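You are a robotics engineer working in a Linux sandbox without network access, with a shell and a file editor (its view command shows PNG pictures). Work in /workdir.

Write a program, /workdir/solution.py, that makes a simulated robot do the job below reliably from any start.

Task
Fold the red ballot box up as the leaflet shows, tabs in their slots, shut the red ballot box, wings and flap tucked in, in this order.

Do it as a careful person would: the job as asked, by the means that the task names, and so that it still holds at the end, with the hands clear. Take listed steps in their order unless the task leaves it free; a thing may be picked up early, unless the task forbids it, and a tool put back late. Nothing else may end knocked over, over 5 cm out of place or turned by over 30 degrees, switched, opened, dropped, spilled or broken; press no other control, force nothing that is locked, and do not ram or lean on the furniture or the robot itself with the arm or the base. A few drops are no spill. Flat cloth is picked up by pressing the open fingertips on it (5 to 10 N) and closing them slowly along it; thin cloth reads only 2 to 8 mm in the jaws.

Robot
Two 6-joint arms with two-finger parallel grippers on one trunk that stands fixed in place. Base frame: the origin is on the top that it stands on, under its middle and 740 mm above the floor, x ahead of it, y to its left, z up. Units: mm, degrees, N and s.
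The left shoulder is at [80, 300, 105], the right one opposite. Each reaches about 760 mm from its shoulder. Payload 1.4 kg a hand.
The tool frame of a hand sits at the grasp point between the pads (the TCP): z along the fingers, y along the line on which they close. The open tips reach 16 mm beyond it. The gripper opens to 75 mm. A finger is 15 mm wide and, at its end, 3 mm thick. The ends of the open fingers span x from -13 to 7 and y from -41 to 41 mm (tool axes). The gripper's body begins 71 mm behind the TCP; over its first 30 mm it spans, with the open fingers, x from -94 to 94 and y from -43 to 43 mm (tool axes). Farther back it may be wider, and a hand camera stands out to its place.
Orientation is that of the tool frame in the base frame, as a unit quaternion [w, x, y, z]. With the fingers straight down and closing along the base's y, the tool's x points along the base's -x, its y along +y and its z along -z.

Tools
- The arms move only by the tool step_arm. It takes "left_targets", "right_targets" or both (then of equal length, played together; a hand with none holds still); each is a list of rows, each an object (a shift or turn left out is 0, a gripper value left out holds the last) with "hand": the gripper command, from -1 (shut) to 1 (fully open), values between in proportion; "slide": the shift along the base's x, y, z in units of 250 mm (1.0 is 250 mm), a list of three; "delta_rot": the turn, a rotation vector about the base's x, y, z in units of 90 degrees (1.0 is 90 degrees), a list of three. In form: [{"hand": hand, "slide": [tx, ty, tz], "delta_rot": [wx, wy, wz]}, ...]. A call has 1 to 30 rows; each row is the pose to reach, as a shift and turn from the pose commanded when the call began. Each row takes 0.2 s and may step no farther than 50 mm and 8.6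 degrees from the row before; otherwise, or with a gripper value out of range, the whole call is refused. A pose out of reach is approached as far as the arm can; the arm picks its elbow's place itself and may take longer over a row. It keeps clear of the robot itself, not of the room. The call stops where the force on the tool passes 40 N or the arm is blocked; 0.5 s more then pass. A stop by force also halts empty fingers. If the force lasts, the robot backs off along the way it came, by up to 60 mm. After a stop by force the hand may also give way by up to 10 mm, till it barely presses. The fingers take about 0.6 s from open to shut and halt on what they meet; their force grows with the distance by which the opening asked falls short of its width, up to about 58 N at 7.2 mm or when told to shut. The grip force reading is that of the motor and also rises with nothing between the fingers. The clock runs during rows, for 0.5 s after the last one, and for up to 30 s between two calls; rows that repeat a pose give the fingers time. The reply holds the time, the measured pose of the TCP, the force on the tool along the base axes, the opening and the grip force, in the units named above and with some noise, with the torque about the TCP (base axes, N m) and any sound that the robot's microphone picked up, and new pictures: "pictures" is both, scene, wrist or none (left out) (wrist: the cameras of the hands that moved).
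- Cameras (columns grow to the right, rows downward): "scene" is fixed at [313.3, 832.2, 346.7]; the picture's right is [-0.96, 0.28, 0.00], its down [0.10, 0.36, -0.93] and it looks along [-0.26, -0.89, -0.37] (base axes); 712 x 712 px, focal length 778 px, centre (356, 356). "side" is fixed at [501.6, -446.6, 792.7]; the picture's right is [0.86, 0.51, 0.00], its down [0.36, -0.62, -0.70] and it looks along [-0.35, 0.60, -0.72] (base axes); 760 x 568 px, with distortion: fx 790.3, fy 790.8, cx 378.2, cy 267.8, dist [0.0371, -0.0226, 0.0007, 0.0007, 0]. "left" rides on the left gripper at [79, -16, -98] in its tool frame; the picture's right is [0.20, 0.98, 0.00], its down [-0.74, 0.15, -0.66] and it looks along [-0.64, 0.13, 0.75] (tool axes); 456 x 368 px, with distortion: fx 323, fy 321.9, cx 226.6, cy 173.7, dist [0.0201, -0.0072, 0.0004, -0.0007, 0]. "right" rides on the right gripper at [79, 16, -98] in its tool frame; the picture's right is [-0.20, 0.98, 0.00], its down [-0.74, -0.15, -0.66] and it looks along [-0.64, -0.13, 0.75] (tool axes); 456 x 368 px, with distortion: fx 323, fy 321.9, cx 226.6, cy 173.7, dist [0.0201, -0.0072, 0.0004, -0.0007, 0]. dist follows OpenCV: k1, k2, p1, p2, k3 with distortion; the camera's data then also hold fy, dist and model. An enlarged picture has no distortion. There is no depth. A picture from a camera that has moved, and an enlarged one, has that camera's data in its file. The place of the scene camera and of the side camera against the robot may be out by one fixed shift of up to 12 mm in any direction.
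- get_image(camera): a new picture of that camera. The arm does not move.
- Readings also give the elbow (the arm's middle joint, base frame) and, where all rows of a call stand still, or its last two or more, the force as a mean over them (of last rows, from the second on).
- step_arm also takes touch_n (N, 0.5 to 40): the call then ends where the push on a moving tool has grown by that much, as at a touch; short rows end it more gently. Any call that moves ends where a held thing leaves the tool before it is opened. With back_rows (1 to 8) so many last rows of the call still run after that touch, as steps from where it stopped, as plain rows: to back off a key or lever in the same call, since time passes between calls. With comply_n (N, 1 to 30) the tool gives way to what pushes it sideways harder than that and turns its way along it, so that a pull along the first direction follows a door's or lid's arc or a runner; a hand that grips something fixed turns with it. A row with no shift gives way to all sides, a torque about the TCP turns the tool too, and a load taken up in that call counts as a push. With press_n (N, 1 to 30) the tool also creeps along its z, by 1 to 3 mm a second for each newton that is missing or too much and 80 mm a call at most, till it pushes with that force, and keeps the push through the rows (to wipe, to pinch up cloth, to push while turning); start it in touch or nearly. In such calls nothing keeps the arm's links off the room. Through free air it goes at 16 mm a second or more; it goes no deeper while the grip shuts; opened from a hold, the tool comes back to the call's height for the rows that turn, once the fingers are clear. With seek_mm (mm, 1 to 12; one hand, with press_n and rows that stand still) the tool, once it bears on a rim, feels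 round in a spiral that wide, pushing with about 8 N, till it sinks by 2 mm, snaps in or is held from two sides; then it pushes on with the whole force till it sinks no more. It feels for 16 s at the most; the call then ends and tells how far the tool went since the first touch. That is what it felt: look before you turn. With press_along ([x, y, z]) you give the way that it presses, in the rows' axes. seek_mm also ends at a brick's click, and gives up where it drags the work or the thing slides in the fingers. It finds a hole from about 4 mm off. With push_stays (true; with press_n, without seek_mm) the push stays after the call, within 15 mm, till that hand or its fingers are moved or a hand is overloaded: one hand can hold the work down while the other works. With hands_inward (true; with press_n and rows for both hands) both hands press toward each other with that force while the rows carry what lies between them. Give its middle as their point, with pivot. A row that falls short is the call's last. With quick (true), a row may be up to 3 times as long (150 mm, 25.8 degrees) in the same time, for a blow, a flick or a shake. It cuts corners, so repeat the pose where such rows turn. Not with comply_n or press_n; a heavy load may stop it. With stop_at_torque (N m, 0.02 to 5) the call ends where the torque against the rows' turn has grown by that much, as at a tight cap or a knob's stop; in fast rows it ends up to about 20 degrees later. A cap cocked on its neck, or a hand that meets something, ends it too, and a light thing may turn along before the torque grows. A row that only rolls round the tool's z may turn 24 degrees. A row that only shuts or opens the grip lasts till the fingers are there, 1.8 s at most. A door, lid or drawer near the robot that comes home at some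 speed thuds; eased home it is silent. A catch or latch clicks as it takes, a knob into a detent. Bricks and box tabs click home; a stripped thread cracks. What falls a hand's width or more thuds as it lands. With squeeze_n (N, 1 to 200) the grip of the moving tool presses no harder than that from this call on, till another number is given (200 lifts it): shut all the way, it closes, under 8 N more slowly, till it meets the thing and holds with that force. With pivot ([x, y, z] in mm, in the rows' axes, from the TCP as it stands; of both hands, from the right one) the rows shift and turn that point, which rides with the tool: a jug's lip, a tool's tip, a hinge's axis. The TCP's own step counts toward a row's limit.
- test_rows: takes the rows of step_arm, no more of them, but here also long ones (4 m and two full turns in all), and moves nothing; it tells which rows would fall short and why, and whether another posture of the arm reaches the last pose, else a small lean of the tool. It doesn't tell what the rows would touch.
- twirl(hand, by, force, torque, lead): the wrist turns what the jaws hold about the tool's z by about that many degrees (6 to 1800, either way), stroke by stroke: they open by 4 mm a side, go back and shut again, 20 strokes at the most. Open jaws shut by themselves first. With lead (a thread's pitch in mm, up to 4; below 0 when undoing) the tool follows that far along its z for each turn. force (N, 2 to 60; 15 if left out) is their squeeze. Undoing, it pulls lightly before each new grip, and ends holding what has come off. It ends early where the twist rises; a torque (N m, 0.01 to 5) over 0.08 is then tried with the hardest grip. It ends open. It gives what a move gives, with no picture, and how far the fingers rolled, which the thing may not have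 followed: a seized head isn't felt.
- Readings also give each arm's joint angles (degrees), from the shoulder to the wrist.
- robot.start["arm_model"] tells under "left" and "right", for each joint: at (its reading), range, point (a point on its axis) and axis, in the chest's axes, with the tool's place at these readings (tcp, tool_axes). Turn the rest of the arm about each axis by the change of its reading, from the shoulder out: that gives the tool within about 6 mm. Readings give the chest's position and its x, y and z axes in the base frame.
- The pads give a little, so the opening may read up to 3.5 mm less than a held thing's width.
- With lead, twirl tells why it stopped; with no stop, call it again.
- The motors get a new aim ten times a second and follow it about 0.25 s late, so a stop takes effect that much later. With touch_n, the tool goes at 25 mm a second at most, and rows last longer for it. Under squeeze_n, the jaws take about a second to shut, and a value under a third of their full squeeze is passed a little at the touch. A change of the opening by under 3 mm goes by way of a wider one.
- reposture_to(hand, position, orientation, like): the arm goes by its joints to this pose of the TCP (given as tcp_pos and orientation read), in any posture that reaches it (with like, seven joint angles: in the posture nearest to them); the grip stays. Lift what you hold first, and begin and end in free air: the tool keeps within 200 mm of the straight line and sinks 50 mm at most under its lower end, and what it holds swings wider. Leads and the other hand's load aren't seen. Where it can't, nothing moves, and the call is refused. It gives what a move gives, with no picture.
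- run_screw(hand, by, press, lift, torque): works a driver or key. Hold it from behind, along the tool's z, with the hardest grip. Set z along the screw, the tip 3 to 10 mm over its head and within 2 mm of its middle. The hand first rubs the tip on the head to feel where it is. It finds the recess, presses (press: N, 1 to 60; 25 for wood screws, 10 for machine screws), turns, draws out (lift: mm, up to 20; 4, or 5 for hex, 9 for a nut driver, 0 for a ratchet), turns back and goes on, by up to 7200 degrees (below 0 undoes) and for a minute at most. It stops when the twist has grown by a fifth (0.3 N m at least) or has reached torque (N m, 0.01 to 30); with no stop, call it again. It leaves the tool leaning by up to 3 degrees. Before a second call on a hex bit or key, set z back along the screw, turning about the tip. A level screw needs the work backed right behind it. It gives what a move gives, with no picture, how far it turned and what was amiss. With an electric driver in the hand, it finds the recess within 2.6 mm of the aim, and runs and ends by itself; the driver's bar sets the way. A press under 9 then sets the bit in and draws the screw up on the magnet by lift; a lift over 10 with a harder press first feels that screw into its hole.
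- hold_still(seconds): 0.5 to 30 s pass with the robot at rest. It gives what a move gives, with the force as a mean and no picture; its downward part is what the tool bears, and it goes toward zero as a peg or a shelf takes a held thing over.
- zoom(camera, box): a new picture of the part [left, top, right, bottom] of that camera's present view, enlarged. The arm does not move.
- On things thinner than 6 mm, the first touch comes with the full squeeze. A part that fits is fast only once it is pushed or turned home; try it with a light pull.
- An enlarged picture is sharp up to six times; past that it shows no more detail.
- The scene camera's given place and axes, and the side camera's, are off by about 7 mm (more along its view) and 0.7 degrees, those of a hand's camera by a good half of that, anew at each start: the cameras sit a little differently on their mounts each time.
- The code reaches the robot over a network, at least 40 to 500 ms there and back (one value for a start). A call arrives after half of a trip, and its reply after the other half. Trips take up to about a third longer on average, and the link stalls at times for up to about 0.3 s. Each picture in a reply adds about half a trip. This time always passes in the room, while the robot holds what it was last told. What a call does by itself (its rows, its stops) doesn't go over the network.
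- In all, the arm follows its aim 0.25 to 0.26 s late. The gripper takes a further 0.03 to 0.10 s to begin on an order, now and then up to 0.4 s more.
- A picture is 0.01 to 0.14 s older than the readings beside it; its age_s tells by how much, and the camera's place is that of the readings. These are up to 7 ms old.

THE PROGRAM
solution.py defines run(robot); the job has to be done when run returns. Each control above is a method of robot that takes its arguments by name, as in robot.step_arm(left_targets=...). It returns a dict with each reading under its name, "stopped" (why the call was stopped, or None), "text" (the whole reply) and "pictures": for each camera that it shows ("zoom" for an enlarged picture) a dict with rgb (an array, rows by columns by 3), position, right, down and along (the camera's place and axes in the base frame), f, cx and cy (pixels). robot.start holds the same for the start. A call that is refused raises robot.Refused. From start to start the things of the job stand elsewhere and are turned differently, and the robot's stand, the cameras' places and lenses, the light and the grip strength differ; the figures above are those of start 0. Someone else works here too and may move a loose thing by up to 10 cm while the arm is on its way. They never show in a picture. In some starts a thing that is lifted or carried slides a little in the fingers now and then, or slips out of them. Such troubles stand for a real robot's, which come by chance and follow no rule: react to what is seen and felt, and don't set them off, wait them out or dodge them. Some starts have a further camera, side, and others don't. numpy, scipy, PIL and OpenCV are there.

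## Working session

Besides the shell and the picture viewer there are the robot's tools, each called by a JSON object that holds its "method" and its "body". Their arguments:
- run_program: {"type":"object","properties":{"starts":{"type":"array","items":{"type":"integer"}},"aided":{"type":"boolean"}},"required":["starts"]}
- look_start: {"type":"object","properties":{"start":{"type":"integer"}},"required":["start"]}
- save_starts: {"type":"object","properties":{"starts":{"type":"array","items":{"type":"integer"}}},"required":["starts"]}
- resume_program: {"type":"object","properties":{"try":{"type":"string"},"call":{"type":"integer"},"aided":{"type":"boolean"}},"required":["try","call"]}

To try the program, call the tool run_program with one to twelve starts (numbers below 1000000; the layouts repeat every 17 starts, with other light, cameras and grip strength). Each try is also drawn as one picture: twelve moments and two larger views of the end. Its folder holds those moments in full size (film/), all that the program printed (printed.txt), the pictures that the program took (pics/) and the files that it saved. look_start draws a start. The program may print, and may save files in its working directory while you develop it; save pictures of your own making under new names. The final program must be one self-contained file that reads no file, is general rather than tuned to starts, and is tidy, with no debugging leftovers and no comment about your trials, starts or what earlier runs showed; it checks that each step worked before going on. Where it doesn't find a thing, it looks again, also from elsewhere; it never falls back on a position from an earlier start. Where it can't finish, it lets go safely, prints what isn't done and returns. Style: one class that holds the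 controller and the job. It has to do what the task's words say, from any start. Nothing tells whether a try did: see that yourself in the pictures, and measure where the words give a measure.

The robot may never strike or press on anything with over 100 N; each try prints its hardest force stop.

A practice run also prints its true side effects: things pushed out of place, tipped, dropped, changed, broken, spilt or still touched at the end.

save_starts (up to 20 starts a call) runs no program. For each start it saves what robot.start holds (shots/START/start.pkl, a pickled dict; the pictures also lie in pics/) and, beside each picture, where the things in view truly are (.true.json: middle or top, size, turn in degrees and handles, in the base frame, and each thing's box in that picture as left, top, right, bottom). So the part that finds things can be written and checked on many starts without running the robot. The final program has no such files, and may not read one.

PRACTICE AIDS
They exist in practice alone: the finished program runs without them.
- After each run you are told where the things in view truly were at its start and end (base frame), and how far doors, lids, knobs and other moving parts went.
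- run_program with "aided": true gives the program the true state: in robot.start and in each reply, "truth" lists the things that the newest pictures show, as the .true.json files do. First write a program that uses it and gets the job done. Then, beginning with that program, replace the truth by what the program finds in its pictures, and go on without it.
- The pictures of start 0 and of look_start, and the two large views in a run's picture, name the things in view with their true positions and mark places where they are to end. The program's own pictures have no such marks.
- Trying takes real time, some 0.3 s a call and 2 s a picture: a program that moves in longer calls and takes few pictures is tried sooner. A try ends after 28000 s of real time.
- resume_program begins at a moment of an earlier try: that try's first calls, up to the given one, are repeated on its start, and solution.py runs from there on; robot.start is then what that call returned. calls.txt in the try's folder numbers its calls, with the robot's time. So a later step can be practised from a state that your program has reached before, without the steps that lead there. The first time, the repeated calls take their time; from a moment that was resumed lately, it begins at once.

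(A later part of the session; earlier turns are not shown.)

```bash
                        np.array([10, 10, 10, 4, 4, 4.0]), (16, 12, 8, 5, 3, 3), before=follow)
        if fit.share[0] < 0.6:
            views.pop()
            return
        view.match = match_edges(view, moved(fit.x), frames, 2)
        own = [v for v in views if v.camera == hand]

        def errors(x):
            return np.concatenate([edge_errors(v, self.camera_pose(v, x), frames, v.match) / 3 for v in own]
                                  + [x / self.ARM_SPREAD])

        x = self.error[hand].copy()
        for _ in range(3):
            base = errors(x)
            x -= np.linalg.lstsq(np.column_stack([(errors(x + d) - base) / 0.02 for d in 0.02 * np.eye(18)]), base,
                                 rcond=None)[0]
        self.error[hand] = x

    def see_fingertips(self, hand, views):
        """Pixels of the fingertips, open and shut, seen against the plain floor of the blank."""
        end = np.sign(self.to_box(SHOULDER[hand])[0])
        options = [axes((0, 0.45 * y, -1), (0, y, 0)) for y in (1, -1)]
        options = [self.aim((10 * end, 0, 40), r) for r in options]
        aim = max(options, key=lambda a: joint_room(self.command(hand, a)))
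        found = []
        for grip, sides in ((75, (1, -1)), (0, (0,))):
            aim.grip = grip
            self.move(45, hold=5, **{hand: aim})
            view = self.picture(hand)
            views.append(view)
            p, r = self.pose(hand)
            for side in sides:
                point = np.array([5.7, side * (self.opening(hand) / 2 + 1.1), -0.5])
                guess, behind = project(view, self.camera_pose(view), p + np.array([point, point - [0, 0, 8]]) @ r.T)
                apex = finger_apex(view, guess, unit(guess - behind))
                if apex is not None:
                    found.append((view, point, apex))
        self.move(45, **{hand: self.aim((10 * end, 0, 90), self.box_axes().T @ aim.pose[1])})
        return found

    def adjust(self, views, apexes, reaches):
        """One fit of the blank's place and all errors to all views."""
        names = sorted({v.camera for v in views})
        spreads = [self.ARM_SPREAD if c in HANDS else self.CAMERA_SPREAD for c in names]
        cuts = np.cumsum([3] + [len(s) for s in spreads])

        def errors_of(x):
            return {**self.error, **dict(zip(names, np.split(x, cuts)[1:]))}

        def model(x):
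            state, errors = np.zeros(len(STATE)), errors_of(x)
            state[[0, 1, 3]] = x[:3]
            frames = panel_frames(state)
            return [(self.camera_pose(v, errors[v.camera]), frames) for v in views]

        def apex_errors(x):
            out = [np.zeros(0)]
            for view, point, pixel in apexes:
                error, (place, look) = errors_of(x)[view.camera], self.mount[view.camera]
                out.append((project(view, (place + error[12:15], look @ turn(*error[15:])), point) - pixel) / 0.5)
            return np.concatenate(out)

        def mask(x):
            for view in views:
                self.mask_robot(view, errors_of(x))

        x = np.concatenate([self.box[[0, 1, 3]]] + [self.error[c] for c in names])
        fit = fit_edges(views, model, x, np.r_[x[:3], np.zeros(len(x) - 3)], np.concatenate([[50, 50, 20]] + spreads),
                        reaches, apex_errors, mask)
        self.box[[0, 1, 3]], self.error = fit.x[:3], errors_of(fit.x)
        fit.apex = apex_errors(fit.x)
        return fit

E
sed -i 's/view = make_view(self.robot.start\["pictures"\]\[hand\], hand) if 0 else self.eye\[hand\]/view = self.eye[hand]/; s/self.mount, self.fixed = {}, {}/self.mount, self.eye, self.fixed = {}, {}, {}/; s/^\( *\)self.mount\[name\] = \(.*\)$/\1self.mount[name], self.eye[name] = \2, view/' dev/c_ctl.py
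: > dev/d_job.py
cat > dev/devkit.py <<'E'

import pickle, base64, zlib, time, traceback
from PIL import Image
np.set_printoptions(precision=1, suppress=True, linewidth=200)
TN={'front wall':'front','back wall':'back','lid':'lid','tuck flap':'flap'}
for w,e in (('right','+'),('left','-')):
    TN.update({w+' front ear':'front ear'+e,w+' back ear':'back ear'+e,w+' outer wall':'outer'+e,w+' wall top':'top'+e,w+' inner wall':'inner'+e,w+' lid wing':'wing'+e})
def short(n): return {'front':'F','back':'B','lid':'L','flap':'P'}.get(n) or (''.join(w[0] for w in n.split())+n[-1])
def ints(v): return '['+','.join(f'{x:.0f}' for x in v)+']'
class Dev(BallotBoxJob):
    def __init__(s,robot):
        s.n=0;s.truth={};s.t0=time.time();s.fresh=set()
        if STATE_BLOB:
            s.__dict__.update(pickle.loads(zlib.decompress(base64.b64decode(STATE_BLOB))));s.robot=robot;s.t0=time.time()
        else: super().__init__(robot)
        s.note(robot.start)
    def note(s,r):
        if r.get('truth'): s.fresh=set()
        for x in r.get('truth') or []:
            if x['name'].startswith('red ballot box'): s.truth[TN.get(x['name'][15:],x['name'][15:])]=x;s.fresh.add(TN.get(x['name'][15:],''))
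    def call(s,control,**a):
        s.n+=1;r=super().call(control,**a);s.note(r)
        extra=[l for l in r['text'].split('\n') if not l.startswith(('left','right','t:','chest','taken')) and 'times;' not in l]
        if extra: print('TEXT',s.n,extra)
        return r
    def drive(s,ways,*a,**k):
        for h,w in ways.items():
            for q,g in w:
                if joint_room(q)<1: print('LIMIT',s.n+1,h,ints(q));break
        return super().drive(ways,*a,**k)
    def true_state(s):
        t=s.truth;x=s.box.copy()
        for n in NAMES[1:]:
            if n in t: x[STATE[n]]=t[n]['now']
        x[:2]=t['']['centre'][:2];x[3]=t['']['yaw']
        if 'outer+' in s.fresh and 'outer-' in s.fresh:
            u=np.array(t['outer+']['pivot'])-t['outer-']['pivot'];x[3]=np.degrees(np.arctan2(u[1],u[0]))
        return x
    def gauge(s):
        "offset between my frame and the truth"
        t=s.true_state();s.dyaw=s.box[3]-t[3];s.dpos=s.box[:3]-turn(z=s.dyaw)@t[:3]
    def cheat(s):
        t=s.true_state();t[:3]=turn(z=s.dyaw)@t[:3]+s.dpos;t[3]+=s.dyaw;s.box=t
    def show(s,tag,hands=HANDS):
        t=s.true_state() if s.truth else s.box
        a=' '.join(f"{short(n)}={t[STATE[n]]:.0f}"+('' if n in s.fresh else '?') for n in NAMES[1:] if abs(t[STATE[n]])>1.5)
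        b=s.truth.get('',{})
        print(f"{tag}#{s.n}",' '.join(f"{h[0].upper()}{ints(s.tip(h))}f{ints(s.force(h))}g{s.opening(h):.0f}" for h in hands),ints(b.get('centre',s.box[:2])),f"{t[3]:.0f}/{b.get('tilt',0)}",a)
    def keep(s,name,view,state=None,overlay=True):
        im=view.rgb.copy()
        if overlay:
            for u in silhouette(view,s.camera_pose(view),panel_frames(s.box if state is None else state))[2]: cv2.circle(im,tuple(np.round(u).astype(int).tolist()),1,(0,255,255),-1)
        Image.fromarray(im).save(f'v{s.n:03d}_{name}_{view.camera}.jpg',quality=88)
    def snap(s,name,*cams,overlay=False):
        for c in cams or s.fixed: s.keep(name,s.picture(c),overlay=overlay)
    def check(s,name):
        d={k:v for k,v in s.__dict__.items() if k!='robot'};d['reading']={k:v for k,v in s.reading.items() if k!='pictures'}
        for k in('eye','fixed'): d[k]={c:SimpleNamespace(**{a:b for a,b in v.__dict__.items() if a not in('rgb','excess','red')}) for c,v in d[k].items()}
        pickle.dump(d,open(f'ck_{name}.pkl','wb'));print('CHECK',name,'call',s.n,'t',s.reading['t'],'real',round(time.time()-s.t0))
    def setup(s):
        print('found',s.find_blank(),s.box[:4])
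        for h in HANDS: s.take_over(h)
        fit=s.calibrate();print('share',np.round(fit.share,2).tolist(),'apex',fit.apex);print(s.box[:4],{k:v for k,v in s.error.items()})
        if s.truth: s.gauge();print('gauge',s.dpos,s.dyaw)
        s.check('cal')
E
cat > mk <<'E'
#!/usr/bin/env python3
"mk [checkpoint.pkl]: dev build of solution.py from dev/*.py + dev/exp.py"
import sys,base64,zlib,pickle,glob
import numpy
blob='None'
if len(sys.argv)>1:
    f=sorted(glob.glob(f'/workdir/runs/{sys.argv[1]}*/ck_{sys.argv[2]}.pkl'))[-1];b=open(f,'rb').read();blob=repr(base64.b64encode(zlib.compress(b)).decode());print(f,'call',pickle.loads(b)['n'])
src=''.join(open(f'/workdir/dev/{n}.py').read() for n in('a_geo','b_vis','c_ctl','d_job','devkit','exp'))
open('/workdir/solution.py','w').write(src+'\nSTATE_BLOB='+blob+'\n');compile(src,'solution.py','exec')
E
chmod +x mk
cat > dev/exp.py <<'E'
def run(robot):
    s=Dev(robot);s.setup()
    s.snap('cal',overlay=True)
    for h in HANDS:
        e=SIGN[h]
        for r in (axes((0,0,-1),(e,0,0)),axes((-.5*e,.3,-1),(e,0,0))):
            s.move(**{h:[s.aim((40*e,0,70),r),s.aim((40*e,0,15),r)]});out=[]
            for z in (9,5,1,-3,-7):
                s.move(hold=2,**{h:s.aim((40*e,0,z),r)});p,R=s.pose(h);low=min((p+R@[x,y,0])[2] for x in(-6,6.5) for y in(-2,2));out.append(f'{low:.1f}/{s.force(h)[2]:.1f}')
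            print(h,out);s.move(**{h:s.aim((40*e,0,70),r)})
        s.move(**{h:s.aim((200*e,-120,110),axes((0,0,-1),(e,1,0)))})
E
./mk; cat > dev/t_find.py <<'E'
import pickle,json,time,runpy,numpy as np
G=runpy.run_path('/workdir/solution.py')
class R:
    def __init__(s,n): s.start=pickle.load(open(f'/workdir/shots/{n}/start.pkl','rb'))
    def get_image(s,camera): return dict(text='',pictures=s.start['pictures'])
for n in range(17):
    r=R(n);del r.start['pictures']['side'];j=G['BallotBoxJob'](r);t=time.time();sc=j.find_blank();t1=time.time()
    tr=[x for x in json.load(open(f'/workdir/shots/{n}/pics/000_scene.true.json'))['things'] if x['name']=='red ballot box'][0]
    print(n,round(sc,2),j.box[[0,1,3]]-[*tr['centre'][:2],tr['yaw']%360],[len(j.survey_aims(h)) for h in('left','right')],round(t1-t,1),round(time.time()-t1,1))
E
python3 dev/t_find.py
```

```text
0 0.97 [ 0. 16.  2.] [8, 5] 0.6 0.4
1 1.05 [-5. -2.  0.] [8, 8] 0.5 0.6
2 0.89 [-2. 15.  1.] [8, 8] 0.7 0.6
3 0.89 [ 14. -14.   1.] [8, 8] 0.6 0.6
4 0.86 [-3. 13. -1.] [8, 8] 0.6 0.5
5 0.96 [-2.  2.  0.] [8, 8] 0.6 0.5
6 0.89 [  2. -15.   0.] [8, 8] 0.7 0.6
7 0.89 [-9. 16.  1.] [8, 8] 0.5 0.7
8 0.83 [ 4. -9. -1.] [8, 8] 0.6 0.6
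9 0.97 [ -2. -12.   0.] [8, 8] 0.5 0.6
10 0.73 [-21. -15.   0.] [8, 8] 0.8 0.7
11 0.85 [10. 11.  1.] [8, 8] 0.6 0.7
12 0.78 [ -7. -10.   2.] [8, 8] 0.6 0.7
13 1.04 [ 4. 16. -2.] [8, 8] 0.5 0.6
14 0.82 [28.  9.  2.] [8, 8] 0.6 0.6
15 0.79 [-6. -9. -1.] [8, 8] 0.7 1.0
16 0.85 [-11. -11.   1.] [8, 8] 0.8 0.9
```

```bash
cd /workdir && ls -la . dev runs | head -80 && cat mk v && wc -l dev/*.py
```

```text
.:
total 84
drwxr-xr-x  7 agent agent  4096 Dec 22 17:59 .
drwxr-xr-x 22 root  root   4096 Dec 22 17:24 ..
drwxr-xr-x  2 agent agent  4096 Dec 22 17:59 dev
-rwxr-xr-x  1 agent agent   584 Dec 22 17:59 mk
drwxr-xr-x  2 agent agent  4096 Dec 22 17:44 pics
drwxr-xr-x 12 agent agent  4096 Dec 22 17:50 runs
drwxr-xr-x 19 agent agent  4096 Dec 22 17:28 shots
-rw-r--r--  1 agent agent 43190 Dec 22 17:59 solution.py
drwxr-xr-x  3 agent agent  4096 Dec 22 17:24 start0
-rwxr-xr-x  1 agent agent   546 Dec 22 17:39 v

dev:
total 116
drwxr-xr-x 2 agent agent  4096 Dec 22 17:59 .
drwxr-xr-x 7 agent agent  4096 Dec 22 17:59 ..
-rw-r--r-- 1 agent agent 12149 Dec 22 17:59 a_geo.py
-rw-r--r-- 1 agent agent  9629 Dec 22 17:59 b_vis.py
-rw-r--r-- 1 agent agent  4921 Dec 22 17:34 base.py
-rw-r--r-- 1 agent agent 16886 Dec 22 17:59 c_ctl.py
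-rw-r--r-- 1 agent agent  1583 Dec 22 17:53 cal1.py
-rw-r--r-- 1 agent agent  2097 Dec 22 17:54 cal2.py
-rw-r--r-- 1 agent agent  2290 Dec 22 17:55 cal3.py
-rw-r--r-- 1 agent agent     0 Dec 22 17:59 d_job.py
-rw-r--r-- 1 agent agent  3910 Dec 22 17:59 devkit.py
-rw-r--r-- 1 agent agent  1706 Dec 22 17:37 dry.py
-rw-r--r-- 1 agent agent   599 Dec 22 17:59 exp.py
-rw-r--r-- 1 agent agent   819 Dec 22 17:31 geo.py
-rw-r--r-- 1 agent agent  1790 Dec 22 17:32 kin.py
-rw-r--r-- 1 agent agent   730 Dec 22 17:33 mont.py
-rw-r--r-- 1 agent agent  1342 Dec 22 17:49 rect.py
-rw-r--r-- 1 agent agent   680 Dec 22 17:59 t_find.py
-rw-r--r-- 1 agent agent  9798 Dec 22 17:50 vis.py

runs:
total 48
drwxr-xr-x 12 agent agent 4096 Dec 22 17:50 .
drwxr-xr-x  7 agent agent 4096 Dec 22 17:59 ..
drwxr-xr-x  4 agent agent 4096 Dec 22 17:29 002_start13
drwxr-xr-x  4 agent agent 4096 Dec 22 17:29 002_start16
drwxr-xr-x  4 agent agent 4096 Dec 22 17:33 003_start13
drwxr-xr-x  4 agent agent 4096 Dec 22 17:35 004_start11
drwxr-xr-x  4 agent agent 4096 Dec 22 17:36 005_start11
drwxr-xr-x  4 agent agent 4096 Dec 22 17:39 006_start11
drwxr-xr-x  4 agent agent 4096 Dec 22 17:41 007_start3
drwxr-xr-x  4 agent agent 4096 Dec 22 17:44 008_start11
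drwxr-xr-x  4 agent agent 4096 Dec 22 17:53 009_start3
drwxr-xr-x  4 agent agent 4096 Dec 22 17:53 009_start8
#!/usr/bin/env python3
"mk [checkpoint.pkl]: dev build of solution.py from dev/*.py + dev/exp.py"
import sys,base64,zlib,pickle,glob
import numpy
blob='None'
if len(sys.argv)>1:
    f=sorted(glob.glob(f'/workdir/runs/{sys.argv[1]}*/ck_{sys.argv[2]}.pkl'))[-1];b=open(f,'rb').read();blob=repr(base64.b64encode(zlib.compress(b)).decode());print(f,'call',pickle.loads(b)['n'])
src=''.join(open(f'/workdir/dev/{n}.py').read() for n in('a_geo','b_vis','c_ctl','d_job','devkit','exp'))
open('/workdir/solution.py','w').write(src+'\nSTATE_BLOB='+blob+'\n');compile(src,'solution.py','exec')
#!/usr/bin/env python3
"v COLS WIDTH [regex] [rundir-glob]: montage of the newest run's saved views"
import sys,glob,re,os
sys.path.insert(0,'/workdir/dev')
from mont import mont
d=sorted(glob.glob('/workdir/runs/'+(sys.argv[4] if len(sys.argv)>4 else '*')))[-1]
f=[x for x in sorted(glob.glob(d+'/v*.png')+glob.glob(d+'/v*.jpg')) if re.search(sys.argv[3] if len(sys.argv)>3 else '.',os.path.basename(x))]
if os.path.exists('/workdir/pics/m.png'): os.remove('/workdir/pics/m.png')
print(d,len(f));mont(f,cols=int(sys.argv[1]),w=int(sys.argv[2]))
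  274 dev/a_geo.py
  177 dev/b_vis.py
   85 dev/base.py
  341 dev/c_ctl.py
   26 dev/cal1.py
   33 dev/cal2.py
   32 dev/cal3.py
    0 dev/d_job.py
   65 dev/devkit.py
   32 dev/dry.py
   11 dev/exp.py
   15 dev/geo.py
   39 dev/kin.py
   17 dev/mont.py
   19 dev/rect.py
    9 dev/t_find.py
  165 dev/vis.py
 1340 total
```

```bash
cd /workdir && cat dev/a_geo.py dev/b_vis.py
```

```text
from types import SimpleNamespace

import cv2
import numpy as np
from scipy.spatial import ConvexHull
from scipy.spatial.transform import Rotation

# ---------------------------------------------------------------- rotations

def turn(x=0.0, y=0.0, z=0.0):
    """Rotation matrix of a rotation vector in degrees."""
    size = (x * x + y * y + z * z) ** 0.5
    if size < 1e-9:
        return np.eye(3)
    k = np.array([[0, -z, y], [z, 0, -x], [-y, x, 0]]) / size
    return np.eye(3) + np.sin(np.radians(size)) * k + (1 - np.cos(np.radians(size))) * k @ k


def turn_of(matrix):
    return Rotation.from_matrix(matrix).as_rotvec(degrees=True)


def unit(v):
    v = np.asarray(v, float)
    return v / np.linalg.norm(v)


def axes(z, x):
    """Axes with the given z, and x as near to the given one as can be."""
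    z = unit(z)
    x = unit(x - z * (z @ x))
    return np.column_stack([x, np.cross(z, x), z])


def sind(a):
    return np.sin(np.radians(a))


def cosd(a):
    return np.cos(np.radians(a))

# ---------------------------------------------------------------- the arms
# A tool pose is (place of the middle of the fingertips, axes).

HANDS = ("left", "right")
SIGN = {"left": 1, "right": -1}
OTHER = {"left": "right", "right": "left"}
SHOULDER = {h: np.array([60.0, 300.0 * SIGN[h], 105.0]) for h in HANDS}
LOW = np.array([-148, -88, 2, -88, 2, -118.0])
HIGH = np.array([173, 118, 175, 88, 178, 118.0])
DOWN = np.diag([-1.0, 1.0, -1.0])
TIP = 16.0                                                  # fingertips beyond the TCP
GIVE = np.degrees(1 / np.array([80, 80, 80, 10, 10, 10.0]))  # servo, degrees per N m
FLEX = np.array([0.09, 0.09, 0.08, 0.9, 1.3, 0.9])           # behind the motors, degrees per N m


def chain(hand, q):
    """Tool pose, a point on each joint's axis, and those axes."""
    s = SIGN[hand]
    r = turn(z=-s * q[0])
    p1 = SHOULDER[hand] + 20 * r[:, 0]
    side = r[:, 1]
    p2 = p1 + r @ turn(y=q[1]) @ [0, 0, 264]
    p3 = p2 + r @ turn(y=q[1] + q[2] - 90) @ [245, 0, 60]
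    r = r @ turn(y=q[1] + q[2] + q[3] - 180)
    p4, ahead = p3 - 73.9 * r[:, 2], r[:, 0]
    r = r @ turn(x=s * (q[4] - 90)) @ turn(z=s * q[5])
    return ((p4 + r @ [-44, 0, -166.4 - TIP], r @ DOWN), np.array([SHOULDER[hand], p1, p2, p3, p4, p4]),
            np.array([[0, 0, -s], side, side, side, s * ahead, s * r[:, 2]]))


def joints_for(hand, pose):
    """Joint angles for a tool pose; out of reach, those of the stretched arm."""
    s, (p, r) = SIGN[hand], pose
    wrist = p - (166.4 + TIP) * r[:, 2] - 44 * r[:, 0] - SHOULDER[hand]
    azimuth = np.degrees(np.arctan2(wrist[1], wrist[0]))
    m = turn(z=-azimuth) @ r @ DOWN
    pitch, yaw, roll = np.degrees([np.arctan2(m[0, 2], m[2, 2]), -np.arcsin(np.clip(m[1, 2], -1, 1)),
                                   np.arctan2(m[1, 0], m[1, 1])])
    out, up = np.hypot(*wrist[:2]) - 20 + 73.9 * sind(pitch), wrist[2] + 73.9 * cosd(pitch)
    fore = np.hypot(245, 60)
    bend = np.arccos(np.clip((out ** 2 + up ** 2 - 264 ** 2 - fore ** 2) / (2 * 264 * fore), -1, 1))
    shoulder = np.degrees(np.arctan2(out, up) - np.arctan2(fore * np.sin(bend), 264 + fore * np.cos(bend)))
    elbow = np.degrees(bend + np.arctan2(60, 245))
    return np.array([-s * azimuth, shoulder, elbow, (pitch - shoulder - elbow) % 360 - 180, 90 + s * yaw, s * roll])


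def joint_room(q):
    return min((q - LOW).min(), (HIGH - q).min(), q[2] - 20)


def torques(hand, q, force):
    """Joint torques (N m) of a force at the fingertips."""
    (p, _), points, lines = chain(hand, q)
    return (np.cross(p - points, force) * lines).sum(1) / 1000


def sag(hand, q):
    """How far the arm's own weight bends each joint."""
    (p, r), pts, lines = chain(hand, q)
    where = np.array([(pts[1] + pts[2]) / 2, (pts[2] + pts[3]) / 2,
                      (pts[3] + pts[4]) / 2 + 30 * SIGN[hand] * lines[4], pts[4] + 20 * r[:, 2],
                      p + r @ [-40, 0, -116]])
    weight = 9.81 * np.array([1.47, 0.98, 0.47, 0.4, 0.55])
    load = np.zeros(6)
    for j in range(1, 6):
        lever = weight[j - 1:] @ (where[j - 1:] - pts[j])
        load[j] = (lever[0] * lines[j, 1] - lever[1] * lines[j, 0]) / 1000
    return FLEX * load


def true_pose(hand, q, error, bent=None):
    """Where the tool is at motor angles q; error: stand shift, stand turn, joint offsets."""
    p, r = chain(hand, q + error[6:12] + (sag(hand, q) if bent is None else bent))[0]
    stand = turn(*error[3:6])
    return SHOULDER[hand] + error[:3] + stand @ (p - SHOULDER[hand]), stand @ r


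def motor_angles(hand, pose, error):
    """The inverse of true_pose."""
    stand = turn(*error[3:6]).T
    q = joints_for(hand, (SHOULDER[hand] + stand @ (pose[0] - SHOULDER[hand] - error[:3]), stand @ pose[1]))
    return q - error[6:12] - sag(hand, q - error[6:12])


def block(xs, ys, zs):
    return np.array([[x, y, z] for x in xs for y in ys for z in zs], float)


# One finger, from its tip back: (z, how far it reaches toward -x, thickness).
FINGER = [(0, -6, 2), (-20, -23, 5.5), (-50, -50, 17), (-68, -88, 26), (-87, -92, 26)]
FINGER_BLOCKS = [np.vstack([block((x, 7), (0, t), (z,)) for z, x, t in pair]) for pair in zip(FINGER, FINGER[1:])]
PALM = block((-94, 12), (-48, 48), (-87, -117))
FINGER_HULLS = [ConvexHull(b).equations for b in FINGER_BLOCKS]
PALM_HULL = ConvexHull(PALM).equations
MAST = [((0, 0, 5), (0, 0, 35), 52), ((0, 0, 50), (0, 0, 85), 38), ((0, 0, 80), (-170, 0, 650), 22)]


def arm_rods(hand, q, error):
    """The arm behind the palm as rods (end, end, radius)."""
    (p, r), pts, lines = chain(hand, q + error[6:12])
    side, ahead, y = lines[1], SIGN[hand] * lines[4], -16 * SIGN[hand]
    knee = pts[2] + turn(*(side * -63)) @ unit(pts[3] - pts[2]) * 60
    rods = [(pts[0] - [0, 0, 100], pts[0], 42), (pts[1] - 15 * side, pts[1] + 15 * side, 46), (pts[1], pts[2], 42),
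            (pts[2] - 20 * side, pts[2] + 20 * side, 50), (pts[2], knee, 50), (knee, pts[3], 38),
            (pts[3] - 12 * side, pts[3] + 12 * side, 42), (pts[3], pts[4], 38), (pts[4], pts[4] + 75 * ahead, 40),
            (p + r @ [-44, 0, -125], pts[4], 32), (p + r @ [-20, 0, -141], p + r @ [80, y, -124], 7),
            (p + r @ [85, y, -121], p + r @ [87, y, -123], 19)]
    stand = turn(*error[3:6])
    return [(*(SHOULDER[hand] + error[:3] + stand @ (e - SHOULDER[hand]) for e in (a, b)), size) for a, b, size in rods]


def rod_distance(a0, a1, b0, b1):
    """Distance between segments; the arguments broadcast."""
    u, v, w = a1 - a0, b1 - b0, a0 - b0
    uu, vv, uv, uw, vw = ((m * n).sum(-1) for m, n in ((u, u), (v, v), (u, v), (u, w), (v, w)))
    s = np.clip((uv * vw - vv * uw) / (uu * vv - uv * uv + 1e-9), 0, 1)
    t = np.clip((uv * s + vw) / (vv + 1e-9), 0, 1)
    s = np.clip((uv * t - uw) / (uu + 1e-9), 0, 1)
    return np.linalg.norm(w + s[..., None] * u - t[..., None] * v, axis=-1)

# ---------------------------------------------------------------- the box
# Box axes: x along the floor, y toward the lid, z up. Panels are given as they lie in the flat blank:
# (parent, point on the crease, direction of the crease, outline).

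def both_halves(half):
    return half + [(-x, y) for x, y in half[::-1]]


def make_panels():
    ear = [(95, 59.7), (143, 59.7), (146.5, 63), (146.5, 101.5), (122, 115), (95, 117)]
    wing = [(87, 122), (96, 123), (106, 127.5), (116, 136), (126, 148), (134, 159), (141, 170), (141, 203), (87, 222)]
    flap = [(82.7, 228.7), (82.7, 266), (81.2, 273.7), (76.8, 280.1), (70.4, 284.5), (62.7, 286)]
    panels = {"floor": (None, (0, 0), (1, 0), both_halves([(98.1, -56.5), (98.1, 56.5)])),
              "front": ("floor", (0, -56.5), (-1, 0), both_halves([(95, -119.3), (95, -56.5)])),
              "back": ("floor", (0, 56.5), (1, 0), both_halves([(95, 56.5), (95, 119.6)])),
              "lid": ("back", (0, 119.6), (1, 0), both_halves([(87.5, 119.6), (87.5, 228.7)])),
              "flap": ("lid", (0, 228.7), (1, 0), both_halves(flap))}
    for s, end in ((1, "+"), (-1, "-")):
        for name, parent, crease, outline in (
                ("front ear", "front", 95, [(x, -y) for x, y in ear]), ("back ear", "back", 95, ear),
                ("outer", "floor", 98.1, [(98.1, -57.8), (161.2, -57.8), (161.2, 57.8), (98.1, 57.8)]),
                ("top", "outer" + end, 161.2, [(161.2, -53.7), (168, -53.7), (168, 53.7), (161.2, 53.7)]),
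                ("inner", "top" + end, 168, [(168, -53.7), (228.3, -51), (228.3, 51), (168, 53.7)]),
                ("wing", "lid", 87, wing)):
            panels[name + end] = (parent, (s * crease, 0), (0, -s), [(s * x, y) for x, y in outline])
    return panels


PANELS = make_panels()
NAMES = list(PANELS)
INDEX = {name: i for i, name in enumerate(NAMES)}
HOLES = {"floor": [[(a * 88.8, b * 18), (a * 93.6, b * 18), (a * 93.6, b * 41.5), (a * 88.8, b * 41.5)]
                   for a in (1, -1) for b in (1, -1)],
         "lid": [both_halves([(45, 154.5), (45, 162.5)])],
         "front": [[(10 * cosd(a), 10 * sind(a) - 119.3) for a in range(0, 181, 30)]]}
HALF = 1.5  # half the card's thickness


def anticlockwise(outline):
    p = np.array(outline, float)
    q = np.roll(p, -1, 0)
    return p if (p[:, 0] * q[:, 1] - p[:, 1] * q[:, 0]).sum() > 0 else p[::-1]


def half_planes(outline):
    p = anticlockwise(outline)
    e = np.roll(p, -1, 0) - p
    n = np.column_stack([e[:, 1], -e[:, 0]]) / np.linalg.norm(e, axis=1)[:, None]
    return n.T, (n * p).sum(1)


BORDERS = [half_planes(PANELS[name][3]) for name in NAMES]
HOLE_BORDERS = [[half_planes(hole) for hole in HOLES.get(name, [])] for name in NAMES]


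def on_panel(i, xy):
    normals, offsets = BORDERS[i]
    inside = (xy @ normals < offsets).all(1)
    for normals, offsets in HOLE_BORDERS[i]:
        inside &= ~(xy @ normals < offsets).all(1)
    return inside


def rim_samples(step):
    """Rows of (panel, x, y, direction x, direction y) along all edges."""
    rows = []
    for i, name in enumerate(NAMES):
        for ring in [anticlockwise(PANELS[name][3])] + [anticlockwise(h)[::-1] for h in HOLES.get(name, [])]:
            for a, b in zip(ring, np.roll(ring, -1, 0)):
                t, count = unit(b - a), max(1, round(np.linalg.norm(b - a) / step))
                for p in a + np.outer((np.arange(count) + 0.5) / count, b - a):
                    at_tab = abs(p[0]) > 228 and 17 < abs(p[1]) < 43
                    if not at_tab and on_panel(i, (p + [-t[1] / 2, t[0] / 2])[None])[0]:
                        rows.append([i, *p, *t])
    return np.array(rows)


RIM = rim_samples(4)
# The state of the box: x, y, z, yaw, tilt about its x and y, then the angle of every crease.
STATE = {name: i for i, name in enumerate(["x", "y", "z", "yaw", "tilt x", "tilt y"] + NAMES[1:])}


def panel_frames(state):
    """For each panel the turn and shift that take the flat blank to the base frame."""
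    r, p = np.empty((len(NAMES), 3, 3)), np.empty((len(NAMES), 3))
    r[0], p[0] = turn(z=state[3]) @ turn(state[4], state[5]), state[:3] + [0, 0, HALF]
    for i, name in enumerate(NAMES[1:], 1):
        parent, (x, y), (dx, dy), _ = PANELS[name]
        j, fold = INDEX[parent], turn(dx * state[5 + i], dy * state[5 + i])
        r[i], p[i] = r[j] @ fold, p[j] + r[j] @ ([x, y, 0] - fold @ [x, y, 0])
    return r, p


def first_hit(frames, origin, rays):
    """How far along each ray the card is met; infinite where it is not."""
    nearest = np.full(len(rays), np.inf)
    for i, (r, p) in enumerate(zip(*frames)):
        o, d = (origin - p) @ r, rays @ r
        t = (np.sign(o[2]) * HALF - o[2]) / np.where(abs(d[:, 2]) < 1e-9, 1e-9, d[:, 2])
        met = (t > 0) & (t < nearest) & on_panel(i, o[:2] + t[:, None] * d[:, :2])
        nearest[met] = t[met]
    return nearest


def card_distance(frames, points, names=NAMES):
    """Distance of each point from the named panels."""
    nearest = np.full(len(points), np.inf)
    for i in map(INDEX.get, names):
        flat = (points - frames[1][i]) @ frames[0][i]
        beside = (flat[:, :2] @ BORDERS[i][0] - BORDERS[i][1]).max(1)
        nearest = np.minimum(nearest, np.hypot(beside.clip(0), (abs(flat[:, 2]) - HALF).clip(0)))
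    return nearest

# ---------------------------------------------------------------- pictures
# A camera pose is (place, axes with the columns right, down, along).

RED = 0.2  # share of red above which a pixel is card


def make_view(picture, camera):
    image = cv2.GaussianBlur(picture["rgb"].astype(np.float32), (0, 0), 0.7)
    excess = image[..., 0] - (image[..., 1] + image[..., 2]) / 2
    u, _, v = np.linalg.svd(np.array([picture["right"], picture["down"], picture["along"]], float).T)
    return SimpleNamespace(
        camera=camera, rgb=picture["rgb"], excess=excess, red=excess / (image.sum(2) + 12),
        given=(np.array(picture["position"], float), u @ v), size=np.array(excess.shape[::-1]),
        focal=np.array([picture["f"], picture.get("fy", picture["f"])]),
        centre=np.array([picture["cx"], picture["cy"]]) - 0.5, lens=picture.get("dist"), rods=[], hands=[])


def project(view, pose, points):
    local = (points - pose[0]) @ pose[1]
    x, y = (np.clip(local[..., k] / np.maximum(local[..., 2], 1e-3), -1.6, 1.6) for k in (0, 1))
    if view.lens is not None:
        k1, k2, p1, p2 = view.lens[:4]
        rr = x * x + y * y
        grow = 1 + k1 * rr + k2 * rr * rr
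        x, y = (x * grow + 2 * p1 * x * y + p2 * (rr + 2 * x * x), y * grow + p1 * (rr + 2 * y * y) + 2 * p2 * x * y)
    return np.stack([x, y], -1) * view.focal + view.centre


def sample(image, pixels):
    return cv2.remap(image, pixels[..., 0].astype(np.float32), pixels[..., 1].astype(np.float32),
                     cv2.INTER_LINEAR, borderMode=cv2.BORDER_REPLICATE)


def in_picture(view, pixels, margin=3):
    return ((pixels > margin) & (pixels < view.size - 1 - margin)).all(-1)


def behind_robot(view, origin, points):
    """Which points the robot hides from a camera at origin."""
    hidden = np.zeros(len(points), bool)
    for a, b, size in view.rods:
        hidden |= rod_distance(origin, points, np.asarray(a, float), np.asarray(b, float)) < size
    for (p, r), opening, margin in view.hands:
        o, d = (origin - p) @ r, (points - origin) @ r
        parts = [(PALM_HULL, o, d)] + [(hull, o * [1, s, 1] - [0, opening / 2, 0], d * [1, s, 1])
                                       for hull in FINGER_HULLS for s in (1, -1)]
        for hull, start, rays in parts:
            slope = rays @ hull[:, :3].T
            t = -(hull[:, :3] @ start + hull[:, 3] - margin) / np.where(abs(slope) < 1e-9, 1e-9, slope)
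            hidden |= np.where(slope < 0, t, 0).max(1).clip(0) < np.where(slope >= 0, t, 1).min(1).clip(None, 1)
    return hidden


def silhouette(view, pose, frames, rim=RIM):
    """Visible samples of the card's outline: panel, flat point, pixel, outward normal."""
    r, p = frames
    panel, origin = rim[:, 0].astype(int), pose[0]
    facing = np.sign(((origin - p) * r[:, :, 2]).sum(1))[panel]
    flat = np.column_stack([rim[:, 1:3], HALF * facing])
    points = np.einsum("nij,nj->ni", r[panel], flat) + p[panel]
    pixels, rays = project(view, pose, points), points - origin
    far = np.linalg.norm(rays, axis=1)
    keep = in_picture(view, pixels) & (rays @ pose[1][:, 2] > 20) & (abs((rays * r[panel, :, 2]).sum(1)) > 0.06 * far)
    rim, panel, facing, flat, points, pixels, rays, far = (
        a[keep] for a in (rim, panel, facing, flat, points, pixels, rays, far))
    outward = np.cross(rays, np.einsum("nij,nj->ni", r[panel, :, :2], rim[:, 3:5])) * facing[:, None]
    outward /= np.linalg.norm(outward, axis=1)[:, None] + 1e-9
    normals = project(view, pose, points + outward) - pixels
    normals /= np.linalg.norm(normals, axis=1)[:, None] + 1e-9
    keep = np.isinf(first_hit(frames, origin, rays + outward * (2.5 * np.maximum(1, far / view.focal[0]))[:, None]))
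    keep[keep] = first_hit(frames, origin, (rays - 0.3 * outward)[keep]) > 1 - 6 / far[keep]
    keep[keep] = ~behind_robot(view, origin, points[keep])
    return panel[keep], flat[keep], pixels[keep], normals[keep]


def match_edges(view, pose, frames, reach):
    """Pairs the outline with steps from red to not red within reach pixels."""
    panel, flat, pixels, normals = silhouette(view, pose, frames)
    found, offset = np.zeros(len(panel), bool), np.zeros(len(panel))
    if len(panel):
        t = np.arange(-reach - 3, reach + 3.01, 0.5)
        line = pixels[:, None] + normals[:, None] * t[None, :, None]
        excess, red, seen, t = sample(view.excess, line), sample(view.red, line), in_picture(view, line, 0), t[6:-6]
        step = excess[:, 4:-8] - excess[:, 8:-4]
        crossing = (red[:, :-12] > RED) & (red[:, 12:] < RED) & seen[:, :-12] & seen[:, 12:]
        score = np.where(crossing, step * np.exp(-0.5 * (t / reach) ** 2), 0)
        row, best = np.arange(len(panel)), score.argmax(1).clip(1, len(t) - 2)
        a, b, c = (step[row, best + k] for k in (-1, 0, 1))
        offset = t[best] + np.clip(0.25 * (a - c) / np.minimum(a - 2 * b + c, -1e-6), -0.5, 0.5)
        found = score[row, best] > 4
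    return SimpleNamespace(panel=panel[found], flat=flat[found], normals=normals[found], sought=panel,
                           pixels=(pixels + normals * offset[:, None])[found])


def edge_errors(view, pose, frames, match):
    points = np.einsum("nij,nj->ni", frames[0][match.panel], match.flat) + frames[1][match.panel]
    return ((project(view, pose, points) - match.pixels) * match.normals).sum(1)


def fit_edges(views, model, x, prior, spread, reaches, extra=None, before=None):
    """Robust least squares of x; model(x) gives (camera pose, panel frames) for each view."""
    x, free = np.array(x, float), np.flatnonzero(spread > 0)
    for reach in reaches:
        if before:
            before(x)
        matches = [match_edges(v, *m, reach) for v, m in zip(views, model(x))]

        def errors(y):
            return np.concatenate([edge_errors(v, *m, e) for v, m, e in zip(views, model(y), matches)]
                                  + [extra(y) if extra else []])

        base, count = errors(x), sum(len(m.panel) for m in matches)
        slope = np.column_stack([(errors(x + 0.02 * np.eye(len(x))[k]) - base) / 0.02 for k in free])
        change = np.zeros(len(free))
        for _ in range(6):
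            weight = 0.4 / (1 + ((base + slope @ change) / max(1.0, reach / 3)) ** 2) ** 2
            weight[count:] = 1
            info = slope.T @ (slope * weight[:, None]) + np.diag(spread[free] ** -2.0)
            change = -np.linalg.solve(info, slope.T @ (weight * base) + (x - prior)[free] / spread[free] ** 2)
        x[free] += change
    doubt = np.zeros(len(x))
    doubt[free] = np.sqrt(np.diag(np.linalg.inv(info)))
    left = np.split((base + slope @ change)[:count], np.cumsum([len(m.panel) for m in matches])[:-1])
    return SimpleNamespace(x=x, doubt=doubt, matches=matches, agree=[abs(e) < 2 for e in left],
                           share=[(abs(e) < 2).sum() / max(1, len(m.sought)) for e, m in zip(left, matches)])


def picture_shift(view, pose, frames, span):
    """The shift in the picture that lays the outline best on the rim of the red."""
    _, _, pixels, normals = silhouette(view, pose, frames)
    if not len(pixels):
        return np.zeros(2)
    card = cv2.GaussianBlur((view.red > RED).astype(np.float32), (0, 0), 3)
    steps = np.arange(-span, span + 1, 3)
    shifts = np.stack(np.meshgrid(steps, steps), -1).reshape(-1, 1, 2)
    score = (sample(card, pixels - 5 * normals + shifts) - sample(card, pixels + 5 * normals + shifts)).mean(1)
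    return shifts[score.argmax(), 0]


def search_blank(views, poses, cell=4.0):
    """Place and yaw of the flat blank on the table, and how well it fits there."""
    xs, ys = np.arange(-500, 900, cell), np.arange(-800, 800, cell)
    points = np.stack([*np.meshgrid(xs, ys), np.full((len(ys), len(xs)), 2 * HALF)], -1)
    votes = np.zeros(points.shape[:2], np.float32)
    for view, pose in zip(views, poses):
        pixels = project(view, pose, points)
        red, seen = sample(view.red, pixels) > RED, in_picture(view, pixels) & ((points - pose[0]) @ pose[1][:, 2] > 50)
        seen[seen & ~red] = ~behind_robot(view, pose[0], points[seen & ~red])
        votes += seen * np.where(red, 1, -1)
    votes, half, best = votes.clip(-1, 1), int(330 / cell), (-np.inf, None)
    for yaw in range(0, 360, 3):
        shape = np.zeros((2 * half + 1,) * 2, np.float32)
        for _, _, _, outline in PANELS.values():
            cv2.fillConvexPoly(shape, np.int32(16 * (np.array(outline) @ turn(z=yaw)[:2, :2].T / cell + half)), 1,
                               shift=4)
        score = cv2.matchTemplate(votes, (2 * shape - cv2.dilate(shape, np.ones((9, 9)))) / shape.sum(), cv2.TM_CCORR)
        row, column = np.unravel_index(score.argmax(), score.shape)
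        if score.max() > best[0]:
            best = (float(score.max()), (xs[column + half], ys[row + half], yaw))
    return best


def finger_apex(view, guess, up):
    """Pixel of a dark fingertip in front of the red card, near a guess; None if it is not clear."""
    steps = np.arange(-26, 26, 0.25)
    across = np.array([-up[1], up[0]])
    patch = sample(view.excess, guess - steps[:, None, None] * up + steps[None, :, None] * across)
    dark = (patch < 0.5 * np.percentile(patch, 70)).astype(np.uint8)
    _, labels = cv2.connectedComponents(dark)
    if not 0.03 < dark.mean() < 0.45 or not labels[-1].any():
        return None
    rows, columns = np.nonzero(labels == np.bincount(labels[-1][labels[-1] > 0]).argmax())
    end = columns[rows < rows.min() + 14]
    if rows.min() == 0 or np.ptp(end) > 70:
        return None
    return guess - steps[rows.min()] * up + (steps[0] + 0.25 * end.mean()) * across
```

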